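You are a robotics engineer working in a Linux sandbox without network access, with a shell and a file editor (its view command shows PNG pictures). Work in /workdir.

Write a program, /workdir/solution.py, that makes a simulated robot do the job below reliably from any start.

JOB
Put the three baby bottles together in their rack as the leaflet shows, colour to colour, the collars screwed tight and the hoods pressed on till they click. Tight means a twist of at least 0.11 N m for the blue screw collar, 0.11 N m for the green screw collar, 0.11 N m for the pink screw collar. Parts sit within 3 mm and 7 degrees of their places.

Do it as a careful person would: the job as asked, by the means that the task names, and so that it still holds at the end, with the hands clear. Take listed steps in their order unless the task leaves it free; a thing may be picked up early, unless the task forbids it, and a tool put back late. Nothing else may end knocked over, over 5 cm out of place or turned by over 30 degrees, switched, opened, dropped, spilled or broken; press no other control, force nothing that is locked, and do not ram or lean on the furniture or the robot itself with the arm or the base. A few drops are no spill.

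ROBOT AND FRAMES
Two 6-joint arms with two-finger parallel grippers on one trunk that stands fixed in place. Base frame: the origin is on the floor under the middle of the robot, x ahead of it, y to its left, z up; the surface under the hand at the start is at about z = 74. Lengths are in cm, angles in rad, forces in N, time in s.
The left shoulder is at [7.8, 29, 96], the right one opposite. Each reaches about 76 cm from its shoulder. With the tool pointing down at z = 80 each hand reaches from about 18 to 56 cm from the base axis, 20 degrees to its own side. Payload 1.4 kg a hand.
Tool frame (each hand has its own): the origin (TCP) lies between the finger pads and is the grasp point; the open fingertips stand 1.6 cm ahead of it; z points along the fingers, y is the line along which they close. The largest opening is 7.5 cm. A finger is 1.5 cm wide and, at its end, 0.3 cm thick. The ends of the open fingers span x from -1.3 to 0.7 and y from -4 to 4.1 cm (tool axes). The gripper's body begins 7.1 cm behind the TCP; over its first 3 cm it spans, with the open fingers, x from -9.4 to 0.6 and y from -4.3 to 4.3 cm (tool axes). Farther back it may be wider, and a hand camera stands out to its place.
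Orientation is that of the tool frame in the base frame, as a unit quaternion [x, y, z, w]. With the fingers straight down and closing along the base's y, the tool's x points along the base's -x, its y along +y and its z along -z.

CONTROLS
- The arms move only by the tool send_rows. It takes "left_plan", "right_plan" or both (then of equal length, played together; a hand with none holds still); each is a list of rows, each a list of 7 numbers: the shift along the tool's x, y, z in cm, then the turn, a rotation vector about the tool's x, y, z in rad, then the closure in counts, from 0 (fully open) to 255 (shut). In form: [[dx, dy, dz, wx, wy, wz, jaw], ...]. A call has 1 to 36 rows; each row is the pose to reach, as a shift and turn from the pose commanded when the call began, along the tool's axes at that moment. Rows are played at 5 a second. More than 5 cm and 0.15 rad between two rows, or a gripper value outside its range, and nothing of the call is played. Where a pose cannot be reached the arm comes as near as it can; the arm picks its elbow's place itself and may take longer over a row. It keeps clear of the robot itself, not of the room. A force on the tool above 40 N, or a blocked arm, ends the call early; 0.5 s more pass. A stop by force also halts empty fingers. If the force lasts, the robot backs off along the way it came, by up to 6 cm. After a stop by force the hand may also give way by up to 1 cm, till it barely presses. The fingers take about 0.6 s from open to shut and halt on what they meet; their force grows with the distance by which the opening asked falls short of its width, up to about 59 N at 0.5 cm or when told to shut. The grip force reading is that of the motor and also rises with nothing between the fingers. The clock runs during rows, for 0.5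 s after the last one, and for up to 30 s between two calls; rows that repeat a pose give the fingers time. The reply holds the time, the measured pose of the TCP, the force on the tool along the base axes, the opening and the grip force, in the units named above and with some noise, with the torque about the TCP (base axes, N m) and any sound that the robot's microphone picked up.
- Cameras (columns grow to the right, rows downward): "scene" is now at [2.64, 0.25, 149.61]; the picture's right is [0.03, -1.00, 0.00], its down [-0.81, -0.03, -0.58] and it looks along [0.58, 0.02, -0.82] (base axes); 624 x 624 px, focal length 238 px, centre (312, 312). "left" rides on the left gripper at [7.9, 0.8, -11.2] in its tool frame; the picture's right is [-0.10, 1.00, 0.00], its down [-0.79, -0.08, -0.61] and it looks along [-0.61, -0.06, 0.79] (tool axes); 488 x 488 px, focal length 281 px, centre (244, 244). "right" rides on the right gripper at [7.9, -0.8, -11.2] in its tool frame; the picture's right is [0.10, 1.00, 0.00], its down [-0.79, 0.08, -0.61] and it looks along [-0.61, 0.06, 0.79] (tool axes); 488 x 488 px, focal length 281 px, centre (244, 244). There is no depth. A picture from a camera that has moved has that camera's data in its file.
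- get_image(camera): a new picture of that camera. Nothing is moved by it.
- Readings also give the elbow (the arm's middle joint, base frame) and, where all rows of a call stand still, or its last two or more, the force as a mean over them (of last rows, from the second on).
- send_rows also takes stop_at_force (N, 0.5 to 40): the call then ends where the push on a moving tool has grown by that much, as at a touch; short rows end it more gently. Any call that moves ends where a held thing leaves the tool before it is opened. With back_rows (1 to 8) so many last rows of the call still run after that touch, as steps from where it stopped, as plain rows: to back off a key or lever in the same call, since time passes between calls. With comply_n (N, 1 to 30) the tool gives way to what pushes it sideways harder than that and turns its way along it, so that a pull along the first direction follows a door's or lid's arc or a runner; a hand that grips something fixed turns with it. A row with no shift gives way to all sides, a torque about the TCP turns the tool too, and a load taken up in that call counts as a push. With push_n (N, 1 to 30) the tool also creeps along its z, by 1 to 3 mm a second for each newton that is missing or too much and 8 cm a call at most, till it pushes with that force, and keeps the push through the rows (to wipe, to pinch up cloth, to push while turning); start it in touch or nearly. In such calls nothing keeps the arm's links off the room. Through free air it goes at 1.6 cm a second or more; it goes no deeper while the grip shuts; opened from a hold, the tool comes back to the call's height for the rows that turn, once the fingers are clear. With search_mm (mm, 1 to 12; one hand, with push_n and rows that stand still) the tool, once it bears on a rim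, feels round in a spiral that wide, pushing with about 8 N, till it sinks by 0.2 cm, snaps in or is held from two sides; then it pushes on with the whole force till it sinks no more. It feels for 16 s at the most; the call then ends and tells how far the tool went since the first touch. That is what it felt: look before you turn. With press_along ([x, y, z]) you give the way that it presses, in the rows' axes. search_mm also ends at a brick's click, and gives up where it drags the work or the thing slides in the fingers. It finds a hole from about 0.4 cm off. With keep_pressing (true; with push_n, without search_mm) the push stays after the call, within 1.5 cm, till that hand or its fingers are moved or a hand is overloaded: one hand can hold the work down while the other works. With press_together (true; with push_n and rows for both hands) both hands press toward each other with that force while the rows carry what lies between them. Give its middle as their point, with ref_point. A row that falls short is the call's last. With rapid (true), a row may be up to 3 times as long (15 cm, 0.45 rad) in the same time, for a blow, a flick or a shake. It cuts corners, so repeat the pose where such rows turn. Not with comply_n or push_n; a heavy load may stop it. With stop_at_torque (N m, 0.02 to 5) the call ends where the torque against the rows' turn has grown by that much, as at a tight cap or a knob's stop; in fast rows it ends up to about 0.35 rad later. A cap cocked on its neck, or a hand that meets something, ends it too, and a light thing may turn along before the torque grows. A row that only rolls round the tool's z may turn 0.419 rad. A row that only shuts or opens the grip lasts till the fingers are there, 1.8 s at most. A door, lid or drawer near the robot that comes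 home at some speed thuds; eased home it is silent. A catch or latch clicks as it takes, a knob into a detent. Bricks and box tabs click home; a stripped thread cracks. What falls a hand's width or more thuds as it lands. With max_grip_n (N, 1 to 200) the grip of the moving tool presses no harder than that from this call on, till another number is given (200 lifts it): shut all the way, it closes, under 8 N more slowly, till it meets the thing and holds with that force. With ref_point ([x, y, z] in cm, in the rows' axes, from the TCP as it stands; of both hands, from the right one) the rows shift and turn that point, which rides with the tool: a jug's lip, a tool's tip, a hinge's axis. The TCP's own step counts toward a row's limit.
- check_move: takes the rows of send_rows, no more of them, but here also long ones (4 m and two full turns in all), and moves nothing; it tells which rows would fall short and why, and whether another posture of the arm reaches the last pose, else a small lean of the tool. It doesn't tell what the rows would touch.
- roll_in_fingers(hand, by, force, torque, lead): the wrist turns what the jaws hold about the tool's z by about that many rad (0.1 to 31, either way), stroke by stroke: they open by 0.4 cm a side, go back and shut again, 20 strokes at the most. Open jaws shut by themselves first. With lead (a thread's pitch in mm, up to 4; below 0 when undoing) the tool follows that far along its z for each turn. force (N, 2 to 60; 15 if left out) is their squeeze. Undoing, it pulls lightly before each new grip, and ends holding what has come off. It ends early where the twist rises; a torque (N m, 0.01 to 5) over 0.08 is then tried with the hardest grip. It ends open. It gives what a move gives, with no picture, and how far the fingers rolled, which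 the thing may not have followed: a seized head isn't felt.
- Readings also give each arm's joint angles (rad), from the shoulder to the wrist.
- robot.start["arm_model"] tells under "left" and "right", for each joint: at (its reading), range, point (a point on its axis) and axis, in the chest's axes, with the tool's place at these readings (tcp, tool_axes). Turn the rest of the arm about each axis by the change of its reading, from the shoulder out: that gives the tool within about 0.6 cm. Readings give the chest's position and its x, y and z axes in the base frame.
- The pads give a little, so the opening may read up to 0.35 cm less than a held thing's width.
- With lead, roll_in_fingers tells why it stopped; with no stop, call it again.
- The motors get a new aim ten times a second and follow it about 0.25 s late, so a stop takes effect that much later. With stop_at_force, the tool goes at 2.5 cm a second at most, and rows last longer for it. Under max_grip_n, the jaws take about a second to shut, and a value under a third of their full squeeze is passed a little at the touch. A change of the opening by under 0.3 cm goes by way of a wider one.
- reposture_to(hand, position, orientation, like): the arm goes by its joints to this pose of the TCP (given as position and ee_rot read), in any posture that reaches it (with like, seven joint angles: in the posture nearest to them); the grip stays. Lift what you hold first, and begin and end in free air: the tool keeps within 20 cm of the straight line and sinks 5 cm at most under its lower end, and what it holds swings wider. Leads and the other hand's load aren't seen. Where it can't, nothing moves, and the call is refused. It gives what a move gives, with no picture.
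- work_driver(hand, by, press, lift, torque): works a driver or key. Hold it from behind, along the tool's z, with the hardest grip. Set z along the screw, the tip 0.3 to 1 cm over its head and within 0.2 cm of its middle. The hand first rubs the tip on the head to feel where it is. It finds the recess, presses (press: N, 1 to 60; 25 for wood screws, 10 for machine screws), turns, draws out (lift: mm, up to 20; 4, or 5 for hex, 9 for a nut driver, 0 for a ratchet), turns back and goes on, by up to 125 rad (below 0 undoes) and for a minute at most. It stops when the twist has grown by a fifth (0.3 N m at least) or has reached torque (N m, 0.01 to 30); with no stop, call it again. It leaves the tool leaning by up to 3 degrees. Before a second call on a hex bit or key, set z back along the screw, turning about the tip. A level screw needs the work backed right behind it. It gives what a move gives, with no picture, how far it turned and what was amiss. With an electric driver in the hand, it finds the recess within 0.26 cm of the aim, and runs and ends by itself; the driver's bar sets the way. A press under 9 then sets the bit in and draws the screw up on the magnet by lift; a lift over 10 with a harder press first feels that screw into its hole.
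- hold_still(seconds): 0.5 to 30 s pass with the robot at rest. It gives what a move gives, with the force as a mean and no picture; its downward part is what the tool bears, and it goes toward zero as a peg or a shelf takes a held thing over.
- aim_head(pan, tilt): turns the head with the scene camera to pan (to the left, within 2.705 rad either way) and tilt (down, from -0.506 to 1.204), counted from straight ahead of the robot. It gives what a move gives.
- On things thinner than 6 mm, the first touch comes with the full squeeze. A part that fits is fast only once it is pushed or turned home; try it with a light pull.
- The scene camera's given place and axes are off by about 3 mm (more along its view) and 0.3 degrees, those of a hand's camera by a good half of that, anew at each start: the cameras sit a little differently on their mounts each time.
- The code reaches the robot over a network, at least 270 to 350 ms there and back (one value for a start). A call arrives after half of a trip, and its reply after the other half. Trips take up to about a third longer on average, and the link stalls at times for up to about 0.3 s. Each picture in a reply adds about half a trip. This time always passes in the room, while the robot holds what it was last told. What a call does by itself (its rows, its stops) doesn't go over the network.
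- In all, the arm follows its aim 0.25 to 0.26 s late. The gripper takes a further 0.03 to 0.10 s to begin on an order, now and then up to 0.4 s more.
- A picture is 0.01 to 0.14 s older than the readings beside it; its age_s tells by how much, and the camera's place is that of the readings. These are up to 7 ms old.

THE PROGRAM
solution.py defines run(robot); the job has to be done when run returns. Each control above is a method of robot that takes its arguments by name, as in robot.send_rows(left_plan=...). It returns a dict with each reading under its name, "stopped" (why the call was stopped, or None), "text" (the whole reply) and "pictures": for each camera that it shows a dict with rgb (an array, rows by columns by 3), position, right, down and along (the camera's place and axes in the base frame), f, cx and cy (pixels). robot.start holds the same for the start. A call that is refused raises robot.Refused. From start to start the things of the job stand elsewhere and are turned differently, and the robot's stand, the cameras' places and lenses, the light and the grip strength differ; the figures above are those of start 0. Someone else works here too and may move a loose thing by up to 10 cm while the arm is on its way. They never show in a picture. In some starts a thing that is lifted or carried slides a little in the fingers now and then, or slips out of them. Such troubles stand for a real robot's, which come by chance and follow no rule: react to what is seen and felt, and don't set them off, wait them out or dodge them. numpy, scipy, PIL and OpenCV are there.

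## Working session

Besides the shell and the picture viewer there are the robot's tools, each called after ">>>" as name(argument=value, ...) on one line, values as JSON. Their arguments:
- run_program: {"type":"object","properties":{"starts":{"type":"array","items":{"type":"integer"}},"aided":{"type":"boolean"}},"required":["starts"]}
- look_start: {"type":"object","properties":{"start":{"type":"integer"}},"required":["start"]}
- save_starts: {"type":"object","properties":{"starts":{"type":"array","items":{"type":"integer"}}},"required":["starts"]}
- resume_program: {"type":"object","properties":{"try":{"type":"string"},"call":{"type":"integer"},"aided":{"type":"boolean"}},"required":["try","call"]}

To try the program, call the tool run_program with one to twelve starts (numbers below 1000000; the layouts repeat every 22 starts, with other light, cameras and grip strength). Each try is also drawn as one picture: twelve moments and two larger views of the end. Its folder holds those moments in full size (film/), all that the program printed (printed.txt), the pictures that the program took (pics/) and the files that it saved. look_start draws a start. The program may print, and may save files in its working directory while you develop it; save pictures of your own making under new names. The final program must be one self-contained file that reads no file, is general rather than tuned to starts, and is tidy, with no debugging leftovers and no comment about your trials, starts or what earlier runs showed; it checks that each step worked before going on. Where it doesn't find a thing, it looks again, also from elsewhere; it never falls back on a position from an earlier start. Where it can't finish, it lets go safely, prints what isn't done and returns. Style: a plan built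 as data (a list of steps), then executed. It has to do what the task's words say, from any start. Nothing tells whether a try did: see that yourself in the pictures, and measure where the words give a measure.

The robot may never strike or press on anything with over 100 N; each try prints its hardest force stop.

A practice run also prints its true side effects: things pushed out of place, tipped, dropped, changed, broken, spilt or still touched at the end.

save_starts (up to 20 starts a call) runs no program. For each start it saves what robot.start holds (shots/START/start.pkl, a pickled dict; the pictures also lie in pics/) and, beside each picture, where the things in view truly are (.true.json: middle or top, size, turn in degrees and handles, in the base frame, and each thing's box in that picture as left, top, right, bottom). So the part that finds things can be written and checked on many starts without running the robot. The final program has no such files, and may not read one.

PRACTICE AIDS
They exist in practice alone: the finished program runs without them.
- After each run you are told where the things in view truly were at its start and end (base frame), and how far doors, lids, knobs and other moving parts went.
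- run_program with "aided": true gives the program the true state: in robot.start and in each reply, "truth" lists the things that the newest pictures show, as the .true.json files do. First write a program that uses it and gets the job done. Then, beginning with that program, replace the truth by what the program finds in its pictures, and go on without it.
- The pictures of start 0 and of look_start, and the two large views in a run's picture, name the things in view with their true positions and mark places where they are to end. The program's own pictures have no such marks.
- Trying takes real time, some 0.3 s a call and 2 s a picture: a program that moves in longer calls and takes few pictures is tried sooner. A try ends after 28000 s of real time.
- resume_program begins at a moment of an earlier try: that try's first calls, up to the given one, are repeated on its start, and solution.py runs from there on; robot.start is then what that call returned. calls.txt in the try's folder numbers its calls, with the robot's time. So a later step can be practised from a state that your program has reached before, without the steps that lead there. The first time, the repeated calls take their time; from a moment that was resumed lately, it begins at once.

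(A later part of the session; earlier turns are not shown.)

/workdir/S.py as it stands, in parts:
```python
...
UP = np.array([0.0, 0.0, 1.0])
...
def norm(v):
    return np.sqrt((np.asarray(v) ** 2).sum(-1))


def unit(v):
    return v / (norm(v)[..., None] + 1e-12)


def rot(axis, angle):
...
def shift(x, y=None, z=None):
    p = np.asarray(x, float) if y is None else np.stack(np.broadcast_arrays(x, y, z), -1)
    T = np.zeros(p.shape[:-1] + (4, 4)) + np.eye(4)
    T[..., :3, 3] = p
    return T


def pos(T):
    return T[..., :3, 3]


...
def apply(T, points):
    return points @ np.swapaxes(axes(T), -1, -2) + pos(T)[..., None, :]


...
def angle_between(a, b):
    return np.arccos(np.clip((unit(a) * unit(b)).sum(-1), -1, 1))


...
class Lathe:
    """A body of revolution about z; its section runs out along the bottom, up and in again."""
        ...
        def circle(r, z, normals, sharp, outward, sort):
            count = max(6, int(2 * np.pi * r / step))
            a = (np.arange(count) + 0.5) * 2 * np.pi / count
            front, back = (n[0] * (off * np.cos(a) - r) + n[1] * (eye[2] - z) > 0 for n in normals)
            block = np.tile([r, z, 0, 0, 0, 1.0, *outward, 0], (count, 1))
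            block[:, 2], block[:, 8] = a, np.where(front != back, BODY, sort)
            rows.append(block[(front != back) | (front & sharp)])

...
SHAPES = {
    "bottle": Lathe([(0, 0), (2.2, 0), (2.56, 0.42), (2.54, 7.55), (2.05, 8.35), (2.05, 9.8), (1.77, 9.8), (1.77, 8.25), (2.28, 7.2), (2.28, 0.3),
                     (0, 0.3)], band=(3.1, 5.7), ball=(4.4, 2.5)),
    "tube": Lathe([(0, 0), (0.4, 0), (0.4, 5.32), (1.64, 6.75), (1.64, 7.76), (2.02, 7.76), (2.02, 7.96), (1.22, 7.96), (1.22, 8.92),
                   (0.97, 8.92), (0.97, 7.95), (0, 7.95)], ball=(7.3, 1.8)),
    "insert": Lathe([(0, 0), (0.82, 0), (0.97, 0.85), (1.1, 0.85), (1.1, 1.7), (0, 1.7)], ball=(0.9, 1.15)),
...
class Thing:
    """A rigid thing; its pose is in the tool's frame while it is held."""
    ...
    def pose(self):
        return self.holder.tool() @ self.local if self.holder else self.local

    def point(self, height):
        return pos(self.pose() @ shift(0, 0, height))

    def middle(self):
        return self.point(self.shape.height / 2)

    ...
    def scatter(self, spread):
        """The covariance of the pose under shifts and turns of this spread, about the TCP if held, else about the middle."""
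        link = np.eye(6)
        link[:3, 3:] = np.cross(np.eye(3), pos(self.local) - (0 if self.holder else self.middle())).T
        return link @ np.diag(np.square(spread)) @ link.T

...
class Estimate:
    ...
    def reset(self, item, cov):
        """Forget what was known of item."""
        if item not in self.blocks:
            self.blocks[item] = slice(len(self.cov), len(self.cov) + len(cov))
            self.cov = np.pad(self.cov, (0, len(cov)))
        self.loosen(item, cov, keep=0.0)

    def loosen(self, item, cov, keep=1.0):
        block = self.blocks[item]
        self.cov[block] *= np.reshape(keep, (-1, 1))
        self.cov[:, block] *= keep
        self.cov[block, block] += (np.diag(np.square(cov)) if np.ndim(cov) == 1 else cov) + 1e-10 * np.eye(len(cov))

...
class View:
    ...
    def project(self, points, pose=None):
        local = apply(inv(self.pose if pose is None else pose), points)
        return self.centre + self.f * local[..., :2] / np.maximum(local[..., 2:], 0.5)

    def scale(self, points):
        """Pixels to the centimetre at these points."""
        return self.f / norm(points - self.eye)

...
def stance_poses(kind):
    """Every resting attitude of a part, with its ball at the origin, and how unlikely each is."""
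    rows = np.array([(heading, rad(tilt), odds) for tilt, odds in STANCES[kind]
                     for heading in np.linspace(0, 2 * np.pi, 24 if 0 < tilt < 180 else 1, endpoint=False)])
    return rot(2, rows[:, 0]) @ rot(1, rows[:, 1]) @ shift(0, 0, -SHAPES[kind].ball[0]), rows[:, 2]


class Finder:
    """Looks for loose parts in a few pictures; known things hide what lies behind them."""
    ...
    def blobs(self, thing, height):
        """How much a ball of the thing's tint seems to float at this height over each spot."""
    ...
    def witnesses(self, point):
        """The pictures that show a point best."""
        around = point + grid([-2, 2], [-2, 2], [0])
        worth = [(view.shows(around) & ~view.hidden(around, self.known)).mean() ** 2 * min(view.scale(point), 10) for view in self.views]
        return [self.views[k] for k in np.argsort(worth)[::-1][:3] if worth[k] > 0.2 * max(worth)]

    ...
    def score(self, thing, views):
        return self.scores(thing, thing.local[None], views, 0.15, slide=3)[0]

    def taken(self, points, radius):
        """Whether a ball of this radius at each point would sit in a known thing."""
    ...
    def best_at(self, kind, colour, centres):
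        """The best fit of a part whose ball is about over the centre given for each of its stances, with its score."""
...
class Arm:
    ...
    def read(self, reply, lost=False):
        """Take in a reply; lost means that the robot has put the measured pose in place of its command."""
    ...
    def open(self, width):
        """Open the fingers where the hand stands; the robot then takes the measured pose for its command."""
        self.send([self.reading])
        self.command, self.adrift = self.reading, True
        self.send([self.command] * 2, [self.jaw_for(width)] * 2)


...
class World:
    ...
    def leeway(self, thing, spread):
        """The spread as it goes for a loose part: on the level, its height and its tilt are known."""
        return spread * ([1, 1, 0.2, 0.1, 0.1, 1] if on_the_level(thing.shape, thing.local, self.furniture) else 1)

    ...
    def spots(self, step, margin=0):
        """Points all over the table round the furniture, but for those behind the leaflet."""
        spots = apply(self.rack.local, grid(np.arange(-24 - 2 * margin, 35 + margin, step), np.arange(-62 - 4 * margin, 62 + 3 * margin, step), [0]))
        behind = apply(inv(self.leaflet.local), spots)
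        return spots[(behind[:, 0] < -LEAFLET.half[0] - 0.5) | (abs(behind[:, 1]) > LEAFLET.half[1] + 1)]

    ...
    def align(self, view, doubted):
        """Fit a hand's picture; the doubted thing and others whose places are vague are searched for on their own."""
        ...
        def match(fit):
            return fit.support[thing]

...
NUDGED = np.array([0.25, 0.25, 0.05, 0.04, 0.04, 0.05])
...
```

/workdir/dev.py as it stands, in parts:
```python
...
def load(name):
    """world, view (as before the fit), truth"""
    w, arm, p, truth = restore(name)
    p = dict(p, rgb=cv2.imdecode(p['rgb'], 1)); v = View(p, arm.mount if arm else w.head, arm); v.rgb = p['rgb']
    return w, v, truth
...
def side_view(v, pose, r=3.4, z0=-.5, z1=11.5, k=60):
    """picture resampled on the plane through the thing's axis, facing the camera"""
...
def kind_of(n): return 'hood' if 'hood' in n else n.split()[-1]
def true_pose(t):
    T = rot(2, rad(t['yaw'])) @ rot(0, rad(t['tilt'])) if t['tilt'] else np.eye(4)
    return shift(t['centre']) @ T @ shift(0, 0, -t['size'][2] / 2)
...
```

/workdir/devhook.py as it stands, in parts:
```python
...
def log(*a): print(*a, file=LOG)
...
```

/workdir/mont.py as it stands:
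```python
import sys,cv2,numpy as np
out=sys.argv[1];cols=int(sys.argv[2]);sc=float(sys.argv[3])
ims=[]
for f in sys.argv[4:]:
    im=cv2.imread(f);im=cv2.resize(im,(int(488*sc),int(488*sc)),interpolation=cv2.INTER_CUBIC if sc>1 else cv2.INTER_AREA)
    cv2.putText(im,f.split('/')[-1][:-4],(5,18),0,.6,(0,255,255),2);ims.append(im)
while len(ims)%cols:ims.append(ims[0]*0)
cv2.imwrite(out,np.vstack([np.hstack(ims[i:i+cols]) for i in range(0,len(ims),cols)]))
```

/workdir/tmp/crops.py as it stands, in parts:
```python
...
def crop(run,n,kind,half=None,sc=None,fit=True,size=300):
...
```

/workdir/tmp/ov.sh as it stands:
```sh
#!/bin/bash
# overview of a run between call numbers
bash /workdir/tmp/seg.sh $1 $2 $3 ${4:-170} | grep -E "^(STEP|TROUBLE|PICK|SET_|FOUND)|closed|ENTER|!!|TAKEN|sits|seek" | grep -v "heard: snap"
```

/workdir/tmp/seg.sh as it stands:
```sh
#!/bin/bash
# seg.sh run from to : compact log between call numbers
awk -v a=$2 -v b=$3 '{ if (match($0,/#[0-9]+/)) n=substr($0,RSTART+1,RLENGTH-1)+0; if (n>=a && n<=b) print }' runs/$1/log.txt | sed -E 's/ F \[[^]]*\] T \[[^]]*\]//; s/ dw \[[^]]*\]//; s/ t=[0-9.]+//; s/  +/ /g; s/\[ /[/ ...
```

```bash
cd /workdir && for d in runs/03[89]_*; do echo == $d; sed -n '/SURVEYED/,$p' $d/log.txt | sed -E 's/ T \[[^]]*\]//; s/ dw \[[^]]*\]//; s/ t=[0-9.]+//; s/  +/ /g' | cut -c1-260 | head -34; done
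```

```text
== runs/038_start18
SURVEYED far green hood [ 80.88 -20.54 76.4 ]
choice [ 2.15 74.01 90.01 -8. ] -0.42536906057258905
 #28 r 20r at [ 80.13 -20.97 81.52] miss [-0.35 -0.59 -1.5 ] dq [-6 8 18 4 5 3] F [-1.4 0.4 2.3] w 0.0
 #29 LOOK q=0.95 n=99 r dp [-0.1 -0.14 -0.34] green hood:[0.2 0.18 0. ]/0d s0.95n99 ERR [0.38 0.44 0. ] t0/0
 seek green hood r2 -> 0.75 [ 81.08 -20.36 76.4 ] t0
choice [ 2. 77.01 90.01 -8. ] 0.16317749306901463
 #30 r 4r at [ 81.44 -20.08 80.81] miss [-0.07 0.01 -0.14] dq [ 0 -7 12 2 1 -3] F [-14. -2. 6.3] w 0.0
 second guess arm 0.32 -> 0.97 TAKEN
 #31 LOOK q=0.97 n=79 r dp [-0.05 0.3 -0.19] green hood:[ 0.01 0. -0. ]/0d s0.96n79 ERR [0.38 0.44 0. ] t0/0
 #32 r 2r at [ 81.11 -19.78 79.4 ] miss [0.04 0.03 0.24] dq [ 0 -5 5 -6 0 1] F [-8.8 -1. 5.6] w 0.0
 #33 r 2r at [ 81.1 -19.78 79.37] miss [0.19 0.01 0.81] dq [ 0 -7 1 -15 0 0] F [-7.7 -0.6 6.2] w 0.0
pressed [5.1 0.7 2.6] [ 82.62 -19.8 78.98]
 #35 r 4r at [ 79.41 -20.23 79.22] miss [-0.12 0.11 -0.22] dq [ 2 9 6 -30 -1 -8] F [15. 1.6 -5. ] w 0.0
truth [('blue teat hood', [50.2, -37.8, 77.2], 0), ('green teat hood', [79.9, -21.0, 76.4], 0)] [ 80.97 -20.24 78.88]
 #37 r 4r at [ 77.5 -20.53 79.19] miss [-0.04 0.06 -0.25] dq [ 1 13 -4 -20 0 6] F [12.8 1.6 -4.4] w 0.0
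truth [('blue teat hood', [50.2, -37.8, 77.2], 0), ('green teat hood', [79.8, -21.0, 76.4], 1)] [ 79.06 -20.55 78.85]
 #39 r 4r at [ 74.52 -20.89 75.88] miss [-1.04 -0.05 -3.56] dq [ 1 35 7 35 2 -15] F [10.7 2.4 -6.5] w 0.0
truth [('blue teat hood', [50.2, -37.8, 77.2], 0), ('green teat hood', [79.8, -21.0, 76.4], 0)] [ 76.04 -20.92 75.4 ]
 #42 r 5r at [ 74.51 -20.9 79.67] miss [-0.01 0.04 -0.22] dq [ 0 8 -3 -7 -2 0] F [10.1 0.9 -7.8] w 0.0
 second guess arm 0.18 -> kept
 second guess FLIP green hood 0.07 -> kept
 #43 LOOK q=0.18 n=80 r dp [0. 0. 0.] green hood:[0. 0. 0.]/0d s0.07n80 
 seek green hood r2 -> 0.73 [ 79.83 -20.45 76.4 ] t0
after [ 79.83 -20.45 76.4 ] [('blue teat hood', [50.2, -37.8, 77.2], 0), ('green teat hood', [79.8, -21.0, 76.4], 0)]
== runs/039_start2
SURVEYED far green hood [ 79.1 -35.25 76.4 ]
choice [ 2.6 62. 90.01 -8. ] -1.9536875912905485
 #28 r 22r at [ 79.46 -35.6 83.72] miss [ 0.15 -0.53 0.39] dq [ -8 -2 8 -27 -2 0] F [-0.3 -0.5 1.9] w 0.01
 #29 LOOK q=0.96 n=126 r dp [-0.22 -0.18 -0.43] green hood:[0.37 0.12 0. ]/0d s0.99n100 ERR [ 0.47 -0.13 0. ] t0/0
 seek green hood r2 -> 0.73 [ 79.47 -35.13 76.4 ] t0
choice [ 2.6 65. 90.01 -8. ] -1.7966079586110584
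 #30 r 5r at [ 80.58 -35.21 81.02] miss [-0.06 -0.21 -0.24] dq [ -3 7 -12 13 0 1] F [-17. 2.1 4.2] w 0.01
 second guess arm 0.43 -> kept
 #31 LOOK q=0.43 n=92 r dp [ 0.03 0.03 -0.05] green hood:[-0.01 -0.01 0. ]/0d s0.37n92 ERR [ 0.46 -0.14 0. ] t0/0
 #32 r 2r at [ 80.45 -35.12 80.41] miss [0.14 0.03 0.9 ] dq [ 0 -21 19 -12 -1 1] F [0.5 0.6 3.6] w 0.01
 #33 r 2r at [ 80.25 -35.09 79.64] miss [ 0.24 -0.02 1.23] dq [ 0 -23 16 -13 0 0] F [-3.7 0. 4. ] w 0.01
pressed [ 6.4 -0.7 2.1] [ 81.61 -35.42 78.91]
 #35 r 4r at [ 78.6 -34.8 79.54] miss [-0.04 0.07 -0.22] dq [ 1 4 10 -25 -2 -5] F [15.1 -1.2 -3.4] w 0.01
truth [('blue teat hood', [47.7, -22.7, 77.2], 0), ('green teat hood', [77.5, -34.8, 76.4], 0)] [ 80.03 -35.1 78.88]
 #37 r 4r at [ 76.62 -34.83 79.54] miss [-0.02 -0.1 -0.22] dq [ -1 7 7 -24 2 -1] F [13. -1.5 -3.3] w 0.01
truth [('blue teat hood', [47.7, -22.7, 77.2], 0), ('green teat hood', [75.5, -34.8, 76.4], 0)] [ 78.04 -35.14 78.88]
 #39 r 4r at [ 74.71 -34.54 79.49] miss [ 0.06 0.05 -0.27] dq [ 0 12 -2 -22 -2 1] F [10.7 -0.2 -2.7] w 0.01
truth [('blue teat hood', [47.7, -22.7, 77.2], 0), ('green teat hood', [73.7, -34.5, 76.4], 0)] [ 76.14 -34.84 78.83]
 #42 r 5r at [ 74.93 -34.57 83.4 ] miss [ 0.2 -0.03 -0.13] dq [ 0 11 -14 0 0 0] F [11.4 -1.3 -5.1] w 0.01
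 second guess arm 0.55 -> 0.97 TAKEN
 #43 LOOK q=0.97 n=143 r dp [-0.3 0.18 -0.03] green hood:[0.3 0.07 0. ]/0d s0.96n99 ERR [ 0.08 -0.13 0. ] t0/0
 seek green hood r2 -> 0.80 [ 73.78 -34.63 76.4 ] t0
after [ 73.78 -34.63 76.4 ] [('blue teat hood', [47.7, -22.7, 77.2], 0), ('green teat hood', [73.7, -34.5, 76.4], 0)]
```

```bash
cd /workdir && bash tmp/ov.sh 034_start55 0 2000 150 | grep -n -E "STEP|TROUBLE" | head -70
```

```text
1:STEP survey #0 cpu=0
3:STEP secure tube None #49 cpu=33
4:STEP seat bottle blue #49 cpu=33
20:STEP seat bottle green #91 cpu=44
28:STEP seat bottle pink #116 cpu=48
36:STEP seat tube blue #139 cpu=51
44:STEP seat tube green #165 cpu=57
52:STEP seat tube pink #190 cpu=61
60:STEP seat insert blue #216 cpu=65
68:STEP seat insert green #243 cpu=69
77:STEP seat insert pink #269 cpu=73
118:TROUBLE seat insert pink the insert does not get to its seat
119:STEP free_hands #309 cpu=106
120:STEP seat insert pink #310 cpu=106
126:TROUBLE seat insert pink no grip takes the insert to its seat
127:STEP free_hands #321 cpu=110
129:TROUBLE free_hands no grip takes the insert to a free spot
130:STEP free_hands #323 cpu=112
132:TROUBLE free_hands no grip takes the insert to a free spot
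133:STEP seat insert pink #325 cpu=115
134:TROUBLE seat insert pink no grip takes the insert to its seat
135:STEP free_hands #325 cpu=118
137:TROUBLE free_hands no grip takes the insert to a free spot
138:STEP free_hands #327 cpu=120
140:TROUBLE free_hands no grip takes the insert to a free spot
141:STEP seat insert pink #329 cpu=123
142:TROUBLE seat insert pink no grip takes the insert to its seat
143:STEP free_hands #329 cpu=125
145:TROUBLE free_hands no grip takes the insert to a free spot
146:STEP free_hands #331 cpu=127
148:TROUBLE free_hands no grip takes the insert to a free spot
149:STEP seat insert pink #333 cpu=130
150:TROUBLE seat insert pink no grip takes the insert to its seat
151:STEP free_hands #333 cpu=132
153:TROUBLE free_hands no grip takes the insert to a free spot
154:STEP free_hands #335 cpu=134
156:TROUBLE free_hands no grip takes the insert to a free spot
157:STEP seat insert pink #337 cpu=136
158:TROUBLE seat insert pink no grip takes the insert to its seat
159:STEP free_hands #337 cpu=139
161:TROUBLE free_hands no grip takes the insert to a free spot
162:STEP free_hands #339 cpu=141
164:TROUBLE free_hands no grip takes the insert to a free spot
165:STEP seat teat blue #341 cpu=144
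181:STEP seat teat green #406 cpu=150
183:TROUBLE seat teat green no teat was found for the green bottle
184:STEP free_hands #451 cpu=165
185:STEP seat teat green #452 cpu=165
187:TROUBLE seat teat green no teat was found for the green bottle
188:STEP free_hands #496 cpu=180
189:STEP seat teat green #497 cpu=180
191:TROUBLE seat teat green no teat was found for the green bottle
192:STEP free_hands #541 cpu=196
193:STEP seat teat green #542 cpu=196
195:TROUBLE seat teat green no teat was found for the green bottle
196:STEP free_hands #586 cpu=211
197:STEP seat teat green #587 cpu=211
199:TROUBLE seat teat green no teat was found for the green bottle
200:STEP free_hands #631 cpu=226
201:STEP seat teat green #632 cpu=226
203:TROUBLE seat teat green no grip takes the teat to its seat
204:STEP free_hands #676 cpu=242
205:STEP seat collar blue #677 cpu=242
215:STEP screw collar blue #717 cpu=246
224:STEP seat hood blue #789 cpu=250
232:STEP press hood blue #812 cpu=253
233:STEP finish #812 cpu=253
```

```bash
cd /workdir && bash tmp/seg.sh 034_start55 269 325 170 | grep -vE "^ #[0-9]+ [lr] " | head -90; grep FOUND runs/034_start55/log.txt | cut -c1-600 | head -4
```

```text
 #269 LOOK q=0.78 n=1049 l dp [-0.01 0.05 -0.05] insert:[-0.03 -0.06 0.06]/0d s0.96n49 ERR [0.01 -0.19 -0.] t0/0
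 sits True insert [-0.04 -0.06 0.06] t0.2
STEP seat insert pink #269 cpu=73
 plan insert cost inf legs 0 sites 2
 plan insert cost 12.0 legs 2 sites 106
PICK insert [28.55 35.3 74.85] t180 left lean 156 w1.80 d1.5 final False fall 0.05 rest [35.32 9.45 75.82] t85
 second guess arm 0.30 -> kept
 second guess FLIP insert 0.00 -> kept
 #272 LOOK q=0.30 n=178 l dp [0.43 -0.23 0.1] insert:[-0. -0. -0.]/0d s0.00n66 
 seek insert r2 -> 0.02 [28.55 35.3 74.85] t180
 seek insert r13 -> 0.62 [34.85 35.49 74.85] t0
PICK insert [34.85 35.49 74.85] t0 left lean 48 w2.22 d0 final True fall 0.15 rest [46.31 -21.89 84.87] t0
 second guess FLIP insert 0.37 -> kept
 #274 LOOK q=0.83 n=489 l dp [-0.31 -0.48 -0.12] insert:[0.98 0.82 0.]/0d s0.37n59 ERR [-2.87 0.91 -0.05] t0/180
 seek insert r2 -> 0.58 [38.52 35.38 74.85] t180
 plan insert cost inf legs 0 sites 2
 plan insert cost 12.0 legs 2 sites 106
PICK insert [38.52 35.38 74.85] t180 left lean 156 w1.80 d1.5 final False fall 0.05 rest [35.3 9.44 75.82] t85
 second guess FLIP insert 0.65 -> 0.90 TAKEN
 #276 LOOK q=0.83 n=170 l dp [0.14 -0.07 0.04] insert:[-0.2 0.04 -0.]/0d s0.90n30 ERR [-0.38 0.02 -0.05] t0/180
 seek insert r2 -> 0.75 [38.32 35.42 74.85] t0
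PICK insert [38.32 35.42 74.85] t0 left lean 54 w2.22 d0 final True fall 0.15 rest [46.32 -21.89 84.87] t0
 second guess FLIP insert 0.62 -> 0.89 TAKEN
 #278 LOOK q=0.91 n=332 l dp [0.09 -0.08 0.09] insert:[0.07 -0.07 0.]/0d s0.89n61 ERR [-0.31 -0.05 -0.05] t180/180
 seek insert r2 -> 0.61 [38.39 35.35 74.85] t180
 plan insert cost inf legs 0 sites 2
 plan insert cost 12.0 legs 2 sites 106
PICK insert [38.39 35.35 74.85] t180 left lean 156 w1.80 d1.5 final False fall 0.05 rest [35.3 9.44 75.82] t85
 second guess FLIP insert 0.72 -> 0.94 TAKEN
 #280 LOOK q=0.95 n=148 l dp [0.01 -0.06 0.04] insert:[-0.04 0.11 0.]/0d s0.94n32 ERR [-0.35 0.06 -0.05] t0/180
 seek insert r2 -> 0.75 [38.35 35.46 74.85] t0
PICK insert [38.35 35.46 74.85] t0 left lean 54 w2.22 d0 final True fall 0.15 rest [46.32 -21.89 84.87] t0
 second guess FLIP insert 0.58 -> 0.89 TAKEN
 #282 LOOK q=0.94 n=211 l dp [0.12 -0.09 0.4] insert:[-0.13 0.04 0.]/0d s0.89n62 ERR [-0.48 0.1 -0.05] t180/180
 seek insert r2 -> 0.64 [38.22 35.5 74.85] t180
 plan insert cost inf legs 0 sites 2
 plan insert cost 11.9 legs 2 sites 106
PICK insert [38.22 35.5 74.85] t180 left lean 156 w1.80 d1.5 final False fall 0.05 rest [35.29 9.44 75.82] t85
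 second guess FLIP insert 0.67 -> 1.00 TAKEN
 #284 LOOK q=1.00 n=151 l dp [0.03 -0.11 -0.01] insert:[0.12 -0.05 -0.]/0d s1.00n32 ERR [-0.36 0.04 -0.05] t0/180
 seek insert r2 -> 0.72 [38.34 35.44 74.85] t0
PICK insert [38.34 35.44 74.85] t0 left lean 48 w2.22 d0 final True fall 0.15 rest [46.32 -21.89 84.87] t0
 second guess FLIP insert 0.52 -> 0.85 TAKEN
 #286 LOOK q=0.92 n=216 l dp [0.02 -0.11 0.09] insert:[0.02 -0.01 0.]/0d s0.85n67 ERR [-0.34 0.03 -0.05] t180/180
 seek insert r2 -> 0.61 [38.36 35.43 74.85] t180
 plan insert cost inf legs 0 sites 2
 plan insert cost 11.9 legs 2 sites 106
PICK insert [38.36 35.43 74.85] t180 left lean 156 w1.80 d1.5 final False fall 0.05 rest [35.29 9.44 75.82] t85
 second guess FLIP insert 0.68 -> 0.91 TAKEN
 #288 LOOK q=0.87 n=176 l dp [0.05 0.11 0.04] insert:[0.01 0.14 -0.]/0d s0.91n34 ERR [-0.33 0.17 -0.05] t0/180
 seek insert r2 -> 0.71 [38.37 35.57 74.85] t0
PICK insert [38.37 35.57 74.85] t0 left lean 48 w2.22 d0 final True fall 0.15 rest [46.32 -21.89 84.87] t0
 second guess FLIP insert 0.58 -> 0.82 TAKEN
 #290 LOOK q=0.84 n=292 l dp [0.06 -0.01 -0.03] insert:[0.1 -0.16 0.]/0d s0.82n68 ERR [-0.23 0.01 -0.04] t179/180
 seek insert r2 -> 0.64 [38.47 35.41 74.86] t179
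 plan insert cost inf legs 0 sites 2
 plan insert cost 11.9 legs 2 sites 106
PICK insert [38.47 35.41 74.86] t179 left lean 156 w1.80 d1.5 final False fall 0.05 rest [35.29 9.44 75.82] t85
 second guess FLIP insert 0.71 -> 0.94 TAKEN
 #292 LOOK q=0.91 n=151 l dp [-0.05 -0.07 0.07] insert:[-0.16 0.02 0.]/0d s0.94n31 ERR [-0.4 0.03 -0.04] t1/180
 seek insert r2 -> 0.73 [38.3 35.43 74.86] t1
PICK insert [38.3 35.43 74.86] t1 left lean 48 w2.22 d0 final True fall 0.15 rest [46.32 -21.89 84.87] t0
 second guess FLIP insert 0.57 -> 0.83 TAKEN
 #294 LOOK q=0.83 n=298 l dp [0.04 0.04 -0.02] insert:[0.12 -0.03 0.]/0d s0.83n71 ERR [-0.28 -0.01 -0.04] t179/180
 seek insert r2 -> 0.63 [38.42 35.39 74.86] t179
 plan insert cost inf legs 0 sites 2
 plan insert cost 11.9 legs 2 sites 106
PICK insert [38.42 35.39 74.86] t179 left lean 156 w1.80 d1.5 final False fall 0.05 rest [35.29 9.44 75.82] t85
 #296 LOOK q=0.80 n=212 l dp [0.07 -0.01 0.04] insert:[0.05 0.04 -0.]/0d s0.81n69 ERR [-0.23 0.03 -0.04] t179/180
 seek insert r2 -> 0.72 [38.47 35.43 74.86] t179
 #298 LOOK q=0.84 n=195 l dp [0.02 0.02 -0.01] insert:[0.02 -0. 0.]/1d s0.79n72 ERR [-0.21 0.03 -0.04] t179/180
 #301 closed 2.16 30.4
 second guess FLIP insert 0.70 -> 0.92 TAKEN
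 #303 LOOK q=0.77 n=112 l dp [-0.01 0.05 0.02] insert:[0.1 0.04 0.09]/1d s0.92n38 ERR [-0.25 0.14 -0.12] t2/179
 plan insert cost inf legs 0 sites 2
SET_DOWN insert [38.55 35.54 78.88] t2 left lean -24 w2.26 d1.5 final False fall 0.05 rest [34.53 9. 74.8] t0
 #305 LOOK q=0.63 n=220 l dp [0.26 0.52 0.] insert:[0. 0.02 0.01]/1d s0.90n40 ERR [-0.23 0.02 -0.27] t1/176
TROUBLE seat insert pink the insert does not get to its seat
attempt:1990 < seat:1738
STEP free_hands #309 cpu=106
STEP seat insert pink #310 cpu=106
PICK insert [34.53 9. 75.65] t0 right lean 12 w2.22 d0 final True fall 0.00 rest [46.32 -21.89 84.87] t0
 second guess FLIP insert 0.57 -> 0.89 TAKEN
 #314 LOOK q=0.92 n=274 r dp [-0.1 -0.29 -0.21] insert:[0.14 -0.07 0.]/0d s0.89n76 ERR [-0.14 -0.16 -0.05] t180/180
 seek insert r2 -> 0.58 [34.4 8.51 75.65] t0
 #316 LOOK q=0.83 n=271 r dp [-0.08 0.02 -0.08] insert:[-0.04 0.07 0.]/0d s0.59n54 ERR [-0.44 -0.51 -0.05] t0/180
 #319 closed 1.69 30.6
 second guess FLIP insert 0.50 -> 0.80 TAKEN
 #321 LOOK q=0.81 n=302 r dp [0.07 -0.04 0.01] insert:[-0.34 -0.06 -0.13]/2d s0.80n76 ERR [-0.25 -0.22 0.13] t178/178
 plan insert cost inf legs 0 sites 2
FOUND blue collar[ 36 -34]t0 green collar[ 55 -64]t0 pink collar[ 60 -46]t14 blue hood[ 35 -20]t0 green hood[ 37 -59]t0 pink hood[ 27 -53]t12 insert[50 28]t0 insert[28 35]t180 insert[57 13]t1 blue bottle[67 19]t90 green bottle[58 -4]t0 pink bottle[51 10]t0 teat[ 46 -59]t0 tube[ 32 -12]t78 tube[34 22]t78 tube[59 35]t79 MISSING {('teat', None): 2}
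FOUND blue collar[ 36 -34]t0 green collar[ 55 -64]t0 pink collar[ 60 -46]t15 blue hood[ 35 -20]t0 green hood[ 37 -59]t0 pink hood[ 27 -53]t10 insert[ 50 -22]t171 MISSING {('teat', None): 2}
FOUND blue collar[ 36 -34]t0 green collar[ 55 -64]t0 pink collar[ 60 -46]t14 blue hood[ 35 -20]t0 green hood[ 37 -59]t0 pink hood[ 27 -53]t10 insert[ 50 -22]t171 MISSING {('teat', None): 2}
FOUND blue collar[ 36 -34]t0 green collar[ 55 -64]t0 pink collar[ 60 -46]t15 blue hood[ 35 -20]t0 green hood[ 37 -59]t0 pink hood[ 27 -53]t10 insert[ 50 -22]t171 MISSING {('teat', None): 2}
```

```bash
cd /workdir && cat > tmp/crop.py <<'E'
from dev import *
import sys
# crop.py kind run:call ... : crops round the true place of the nearest thing of that kind
kind=sys.argv[1]; ims=[]
for a in sys.argv[2:]:
    run,n=a.split(':'); w,v,T=load(f'/workdir/runs/{run}/snap/{int(n):04d}.pkl')
    ts=[t for t in w.things if t.kind==kind and not t.seated]
    t=min(ts,key=lambda t:norm(t.middle()-pos(v.tool)))
    fit=w.align(v,t)
    c=v.project(t.middle()[None])[0]; s=v.scale(t.middle()); h=max(2.2,t.shape.reach*1.4)*s; k=130/h
    M=np.array([[k,0,130-k*c[0]],[0,k,130-k*c[1]]])
    im=cv2.warpAffine(v.rgb[...,::-1].copy(),M,(260,260),flags=cv2.INTER_CUBIC)
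    ang=np.degrees(angle_between(v.eye-t.middle(),t.pose()[:3,2]))
    cv2.putText(im,f'{run[-2:]}:{n} a{ang:.0f}',(3,14),0,.5,(0,255,255)); ims.append(im)
while len(ims)%4: ims.append(0*ims[0])
cv2.imwrite('m.png',np.vstack([np.hstack(ims[i:i+4]) for i in range(0,len(ims),4)]))
E
cd tmp; python3 crop.py insert 034_start55:{276,278,280,296,298,303,314,316,321,220,222,247}; ls ../runs/034_start55/snap | grep -E "^02[1-5].*jpg" | tr '\n' ' '
```

```text
0212.jpg 0216.jpg 0219.jpg 0221.jpg 0226.jpg 0228.jpg 0230.jpg 0239.jpg 0243.jpg 0246.jpg 0248.jpg 0253.jpg 0255.jpg 0257.jpg Traceback (most recent call last):
  File "/workdir/tmp/crop.py", line 6, in <module>
    run,n=a.split(':'); w,v,T=load(f'/workdir/runs/{run}/snap/{int(n):04d}.pkl')
                              ~~~~^^^^^^^^^^^^^^^^^^^^^^^^^^^^^^^^^^^^^^^^^^^^^^
  File "/workdir/dev.py", line 13, in load
    w, arm, p, truth = restore(name)
                       ~~~~~~~^^^^^^
  File "/workdir/dev.py", line 10, in restore
    return U(open(name, 'rb')).load()
             ~~~~^^^^^^^^^^^^
FileNotFoundError: [Errno 2] No such file or directory: '/workdir/runs/034_start55/snap/0220.pkl'
```

View /workdir/tmp/m.png

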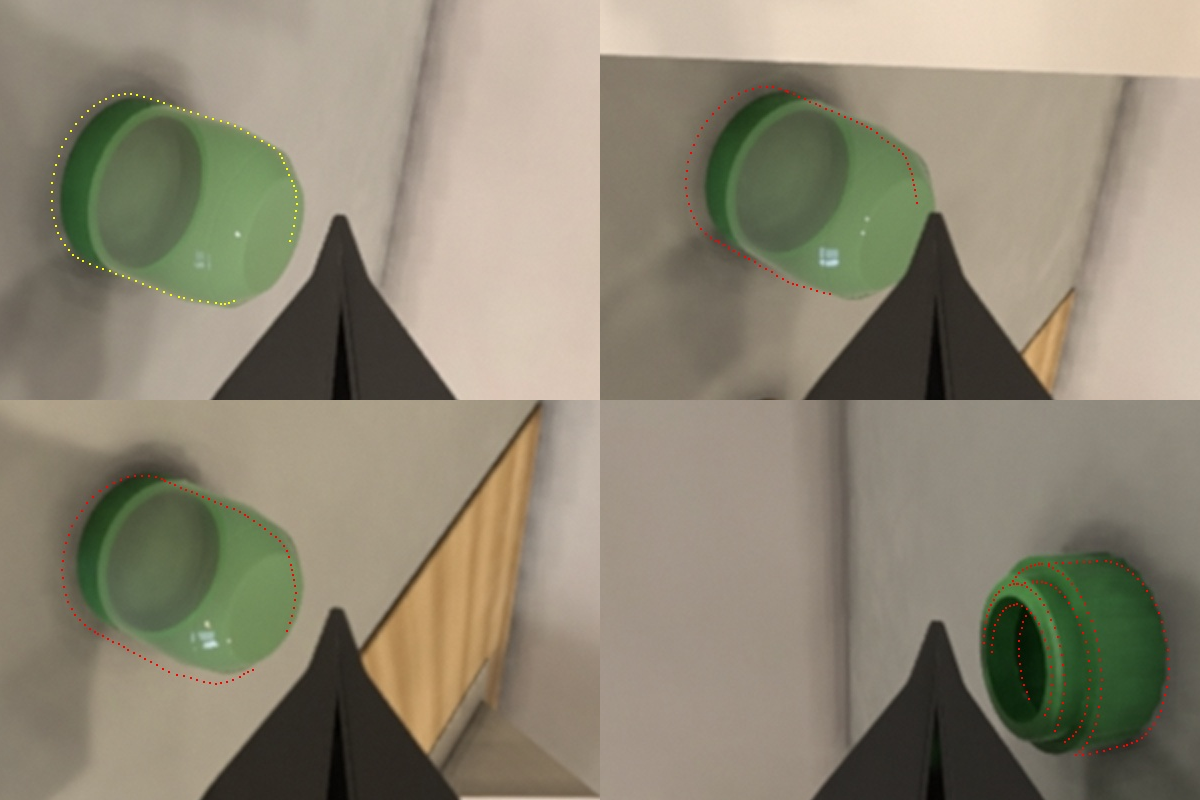

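```bash
cd /workdir/tmp; python3 crop.py insert 034_start55:{276,278,280,296,298,303,314,316,321,219,221,246}
```

```text
(no output)
```

View /workdir/tmp/m.png

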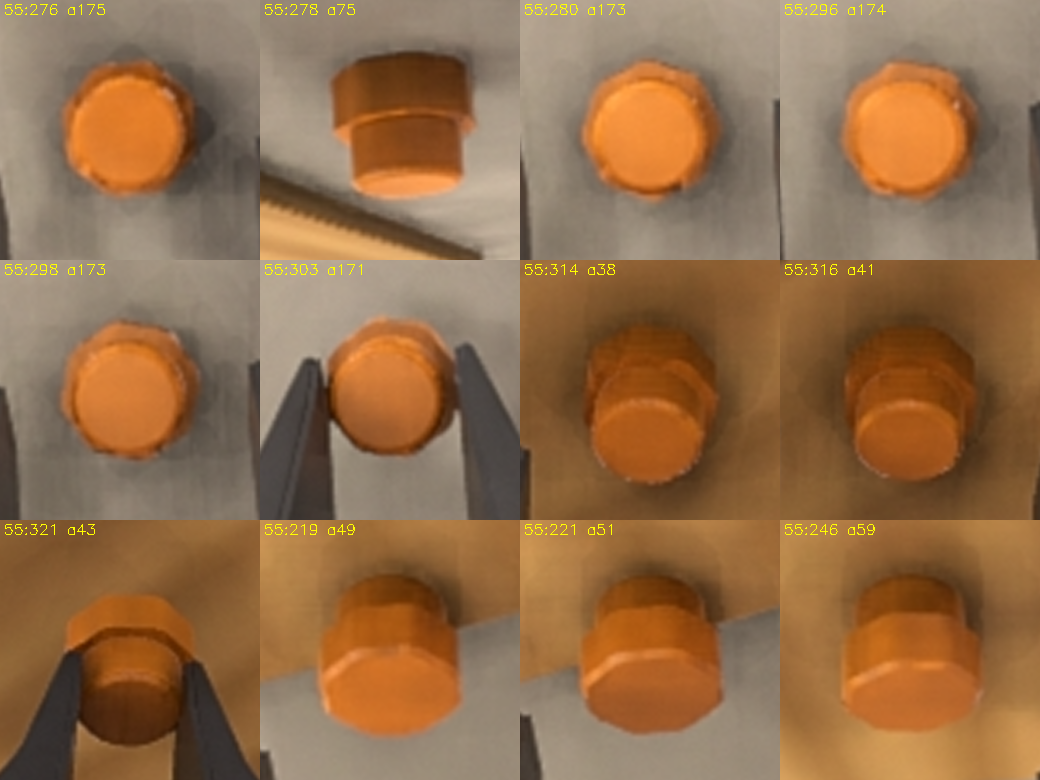

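```bash
cd /workdir/tmp; cat > sv.py <<'E'
from dev import *
ims=[]
for run,n,flip in [('034_start55',278,1),('034_start55',282,1),('034_start55',286,1),('034_start55',290,1),('034_start55',246,0),('034_start55',248,0),('034_start55',255,0),('034_start55',257,0)]:
    w,v,T=load(f'/workdir/runs/{run}/snap/{int(n):04d}.pkl')
    t=min([t for t in w.things if t.kind=='insert' and not t.seated],key=lambda t:norm(t.middle()-pos(v.tool)))
    if flip:t.local=t.local@shift(0,0,1.7)@rot(0,np.pi)
    w.estimate.loosen(t,t.scatter(w.leeway(t,NUDGED)))
    fit=w.align(v,t)
    print(n,fit.support[t],np.degrees(angle_between(v.eye-t.middle(),t.pose()[:3,2])))
    im=side_view(v,t.pose(),1.5,-.5,2.3,90)
    for r,z in SHAPES['insert'].section:
        for s in(1,-1):cv2.circle(im,(int((1.5+s*r)*90),int((2.3-z)*90)),2,(255,255,0),-1)
    ims.append(im)
cv2.imwrite('m.png',np.vstack([np.hstack(ims[:4]),np.hstack(ims[4:])]))
print([t for t in T if 'insert' in t['name']][:1])
E
python3 sv.py
```

```text
278 0.9 105.19200170306377
282 0.8769230769230769 106.12004407942008
286 0.8787878787878788 110.46028537432454
290 0.8507462686567164 110.3174452977089
246 0.9375 58.69382611661495
248 0.8571428571428571 62.08939124241398
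255 0.9090909090909091 65.14472410425797
257 0.8939393939393939 65.10737515066145
[{'name': 'vent insert', 'centre': [46.1, -11.9, 86.9], 'size': [2.3, 2.3, 1.8], 'yaw': 79.0, 'tilt': 1, 'foot_top_z': [86.0, 87.8]}]
```

View /workdir/tmp/m.png

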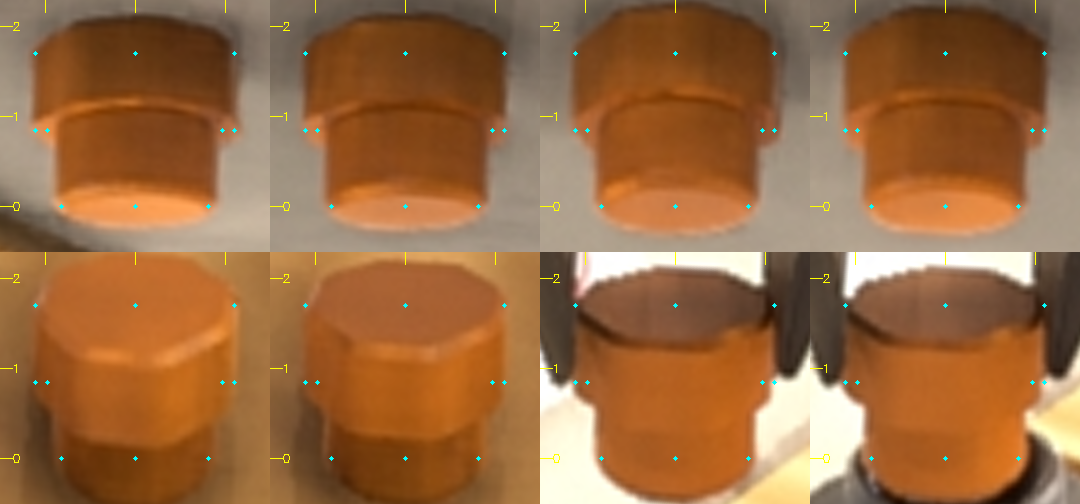

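```bash
cd /workdir/tmp; cat > ins.py <<'E'
from dev import *
import re
models={'old':[(0, 0), (0.82, 0), (0.97, 0.85), (1.1, 0.85), (1.1, 1.7), (0, 1.7)],
'a':[(0,0),(0.9,0),(0.9,0.87),(1.11,0.87),(1.11,1.75),(0,1.75)],
'b':[(0,0),(0.9,0),(0.9,0.9),(1.13,0.9),(1.13,1.8),(0,1.8)]}
shapes={k:Lathe(v,ball=(0.9,1.15)) for k,v in models.items()}
res={k:[] for k in models}
for d in sorted(glob.glob('/workdir/runs/034_*'))[int(sys.argv[1])::2]:
    L=open(d+'/log.txt').read().split('\n');last=None;on=False;ns=[]
    for l in L:
        if l.startswith(('SET_IN','PICK','STEP','SET_DOWN')):on=l.startswith('SET_IN insert')
        m=re.match(r'\s+#(\d+) LOOK',l)
        if m:last=int(m.group(1))
        if on and 'DIP' in l: ns.append(last);on=False
    for n in ns[:3]:
        for k,sh in shapes.items():
            w,v,T=load(f'{d}/snap/{n:04d}.pkl')
            t=v.arm.held; mid=t.local@shift(t.shape.middle); t.shape=t.pieces[0].shape=sh; t.local=mid@shift(-sh.middle)
            w.estimate.reset(t,t.scatter([.5,.1,.5,.03,.05,.03]))
            fit=w.align(v,t)
            tr=min([x for x in T if 'insert' in x['name']],key=lambda x:norm(t.middle()-x['centre']))
            b=min([b for b in w.things if b.kind=='tube' and b.seated],key=lambda b:norm(b.middle()-t.middle()))
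            tb=[x for x in T if 'tube' in x['name'] and norm(b.middle()-x['centre'])<1.5]
            if not tb:continue
            e=t.middle()-tr['centre']-(b.middle()-tb[0]['centre'])
            s=unit(t.middle()-v.eye)
            res[k].append([e@s,*e,fit.support[t]])
pickle.dump(res,open(f'ins{sys.argv[1]}.pkl','wb'))
E
(python3 ins.py 0 & python3 ins.py 1; wait); python3 - <<'E'
import pickle,numpy as np
np.set_printoptions(precision=2,suppress=True)
a,b=[pickle.load(open(f'ins{i}.pkl','rb')) for i in (0,1)]
for k in a:
    r=np.array(a[k]+b[k]);print(k,len(r),np.median(r,0),r.std(0))
E
cd ..; for d in runs/034_*; do awk '/^SET_IN/{k=$0~/insert/?"insert":($0~/teat/?"teat":($0~/collar/?"collar":($0~/hood/?"hood":"x")));c=0} /DIP/{c++} /ENTER/{if(k!="x")printf "%s%d%s ",substr(k,1,1),c,($NF=="True"?"":"F")}END{print ""}' $d/log.txt; done
```

```text
old 20 [ 0.02  0.02 -0.01  0.04  0.91] [0.13 0.11 0.08 0.06 0.03]
a 20 [ 0.17  0.1  -0.08 -0.05  0.9 ] [0.13 0.1  0.1  0.08 0.05]
b 20 [ 0.22  0.14 -0.08 -0.08  0.87] [0.13 0.1  0.12 0.09 0.05]
i1 i1 i1 t1 c2 h2 
i1 i1 i2 t1 t10F t1 t1 c2 c5 c10F c10F c1 h7 h2 
i1 i1 i1 t1 t2 t3 c6 c1 c2 h1 h1 
i1 i1 t10F t4 t7 c4 h1 
i1 i1 i1 t3 t1 t1 c1 c1 c1 h1 h1 h1 
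i1 i1 i1 t1 t2 t2 c3 c3 c1 h1 h1 h1 
i1 i1 t8 c3 h1 
i2 i1 i4 t10F t1 t1 t6 c3 c8 c1 h2 h2 h2 
```

```bash
cd /workdir; ls runs/034_start55/snap | grep jpg | head -24 | tr '\n' ' '; python3 mont.py tmp/m.png 3 0.42 runs/034_start55/snap/00{19,21,23,25,27,38,40,42,45}.jpg 2>&1 | tail -1
```

```text
0006.jpg 0008.jpg 0010.jpg 0012.jpg 0014.jpg 0016.jpg 0019.jpg 0021.jpg 0023.jpg 0025.jpg 0027.jpg 0030.jpg 0032.jpg 0034.jpg 0036.jpg 0038.jpg 0041.jpg 0043.jpg 0045.jpg 0047.jpg 0049.jpg 0052.jpg 0054.jpg 0058.jpg 
```

```bash
cd /workdir; python3 mont.py tmp/m.png 3 0.42 runs/034_start55/snap/00{19,21,23,25,27,41,43,45,49}.jpg 2>&1 | tail -1
```

```text
(no output)
```

View /workdir/tmp/m.png

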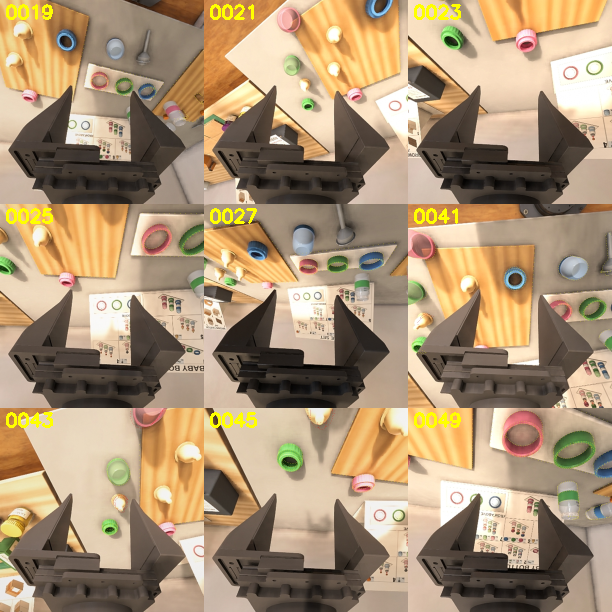

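```bash
cd /workdir/tmp; cat > te.py <<'E'
from dev import *
run=sys.argv[1]; ns=[int(x) for x in sys.argv[2].split(',')]; kind=sys.argv[3]
views=[];TT=[]
for n in ns:
    w,v,T=load(f'/workdir/runs/{run}/snap/{n:04d}.pkl'); fit=w.align(v,None); views.append(v); TT+=[t for t in T if kind_of(t['name'])==kind]
U=[]
for t in TT:
    if not any(norm(np.array(t['centre'])-u['centre'])<1 for u in U):U.append(t)
known=[t for t in w.things if t.kind!=kind]
F=Finder(views,w.furniture,known,w.spots(0.6))
probe=Thing(kind,np.eye(4),None)
heights=np.round(-apply(stance_poses(kind)[0],probe.shape.rims)[...,2].min(1)*2)/2
best=np.max([F.blobs(probe,h)*~F.taken(F.spots+h*UP,probe.shape.ball[1]) for h in set(heights)],0)
peaks=[];b=best.copy()
for _ in range(25):
    i=b.argmax();peaks.append((F.spots[i,:2].round(),round(float(b[i]),2)));b[norm((F.spots-F.spots[i])[:,:2])<2.5]=0
print(*[f'{p}{s}' for p,s in peaks])
ims=[]
for t in U:
    th=Thing(kind,true_pose(t),None);c=th.point(th.shape.ball[0])
    near=norm((F.spots-c)[:,:2])<1.2
    sc,found=F.best_at(kind,None,np.tile(c,(len(heights),1)))
    print(t['centre'],t['tilt'],'blob %.2f'%best[near].max(),'score %.2f'%sc,found.middle(),[round(F.score(found,[v]),2) for v in F.witnesses(c)])
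    for v in F.witnesses(c):
        p=v.project(c[None])[0];h=4.5*v.scale(c);k=110/h
        ims.append(cv2.warpAffine(v.rgb[...,::-1].copy(),np.array([[k,0,110-k*p[0]],[0,k,110-k*p[1]]]),(220,220),flags=cv2.INTER_CUBIC))
while len(ims)%3:ims.append(0*ims[0])
cv2.imwrite('m.png',np.vstack([np.hstack(ims[i:i+3]) for i in range(0,len(ims),3)]))
E
python3 te.py 034_start55 19,21,23,25,27,41,43,45,47,49 teat
```

```text
[ 46. -59.]0.51 [ 44. -31.]0.42 [ 29. -49.]0.41 [53.  8.]0.41 [ 56. -49.]0.4 [ 32. -52.]0.37 [55. 23.]0.35 [ 38. -52.]0.34 [ 34. -30.]0.34 [ 30. -41.]0.33 [47.  6.]0.32 [ 30. -30.]0.32 [56. 27.]0.32 [ 56. -42.]0.31 [ 53. -49.]0.3 [ 30. -45.]0.3 [ 44. -58.]0.3 [ 41. -46.]0.29 [ 44. -52.]0.29 [52.  6.]0.29 [ 39. -30.]0.28 [53. 21.]0.28 [ 48. -53.]0.28 [ 33. -43.]0.27 [ 33. -47.]0.27
[36.5, -44.1, 77.1] 0 blob 0.17 score 0.42 [ 36.7  -44.59  77.15] [np.float64(0.37), np.float64(0.44), np.float64(0.33)]
[45.8, -59.3, 76.3] 0 blob 0.51 score 0.55 [ 46.09 -59.8   76.35] [np.float64(0.45), np.float64(0.51), np.float64(0.46)]
[45.6, -48.0, 77.1] 0 blob 0.06 score 0.46 [ 45.73 -48.48  77.15] [np.float64(0.45), np.float64(0.38), np.float64(0.41)]
```

View /workdir/tmp/m.png

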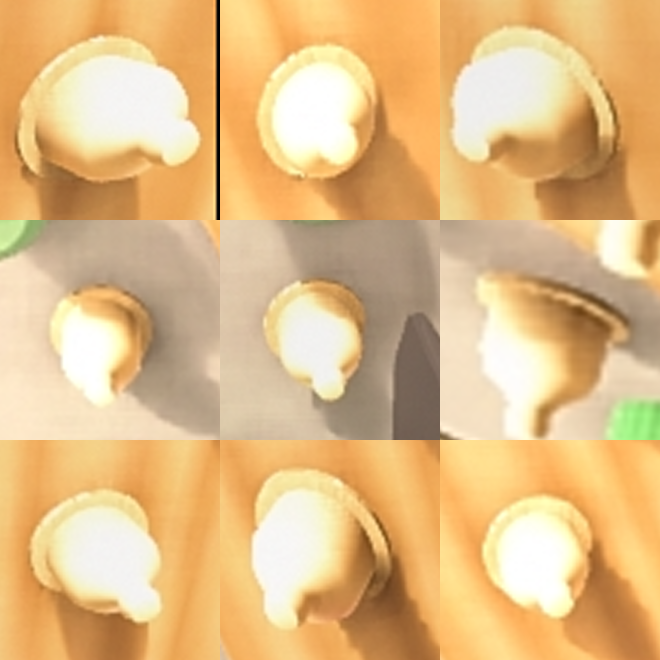

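```bash
cd /workdir; ls -t tmp/*.py | head -60 | tr '\n' ' '; ls data | head -50 | tr '\n' ' '; grep -l "survey" tmp/*.py | tr '\n' ' '; ls runs | tr '\n' ' '
```

```text
tmp/te.py tmp/ins.py tmp/sv.py tmp/crop.py tmp/x1.py tmp/re1.py tmp/far1.py tmp/verd.py tmp/ed1.py tmp/dips.py tmp/c6.py tmp/c5.py tmp/c4.py tmp/c2.py tmp/e_ik.py tmp/c3.py tmp/c1.py tmp/t.py tmp/spont.py tmp/e_watch.py tmp/track.py tmp/creep.py tmp/ed.py tmp/depth.py tmp/cal2.py tmp/cal.py tmp/hy7.py tmp/hy6.py tmp/hy2.py tmp/hy5.py tmp/hy4.py tmp/hy3.py tmp/hyst.py tmp/e_search.py tmp/crops.py tmp/rel.py tmp/fr.py tmp/e_fric.py tmp/jm.py tmp/e_creep.py tmp/none.py tmp/w2.py tmp/lf.py tmp/why.py tmp/pl.py tmp/h.py tmp/det.py tmp/e.py tmp/seed2.py tmp/seed.py tmp/col.py tmp/x2.py tmp/e3.py tmp/fr2.py tmp/plot.py tmp/g2.py tmp/k3.py tmp/f1.py tmp/g.py tmp/e2.py survey0.pkl survey1.pkl survey10.pkl survey11.pkl survey12.pkl survey13.pkl survey14.pkl survey15.pkl survey16.pkl survey17.pkl survey18.pkl survey19.pkl survey2.pkl survey20.pkl survey21.pkl survey3.pkl survey4.pkl survey5.pkl survey6.pkl survey7.pkl survey8.pkl survey9.pkl world0.pkl world1.pkl world10.pkl world11.pkl world12.pkl world13.pkl world14.pkl world15.pkl world16.pkl world17.pkl world18.pkl world19.pkl world2.pkl world20.pkl world21.pkl world3.pkl world4.pkl world5.pkl world6.pkl world7.pkl world8.pkl world9.pkl tmp/col.py tmp/det.py tmp/lf.py tmp/seed.py 002_start1 004_start1 005_start0 005_start10 005_start2 005_start4 006_start41 007_start0 008_start0 008_start2 008_start4 009_start0 010_start0 011_start0 012_start0 013_start0 014_start0 015_start0 016_start0 017_start0 018_start0 019_start0 020_start0 021_start0 021_start7 022_start0 022_start1 022_start10 022_start2 022_start3 022_start4 022_start5 022_start6 022_start7 022_start8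 022_start9 023_start11 023_start12 023_start13 023_start14 023_start15 023_start16 023_start17 023_start18 023_start19 023_start20 023_start21 030_start23 030_start25 030_start28 030_start31 030_start33 030_start36 033_start33 034_start22 034_start24 034_start27 034_start29 034_start34 034_start50 034_start55 034_start63 035_start18 035_start2 035_start5 035_start7 036_start18 037_start7 038_start18 039_start2 
```

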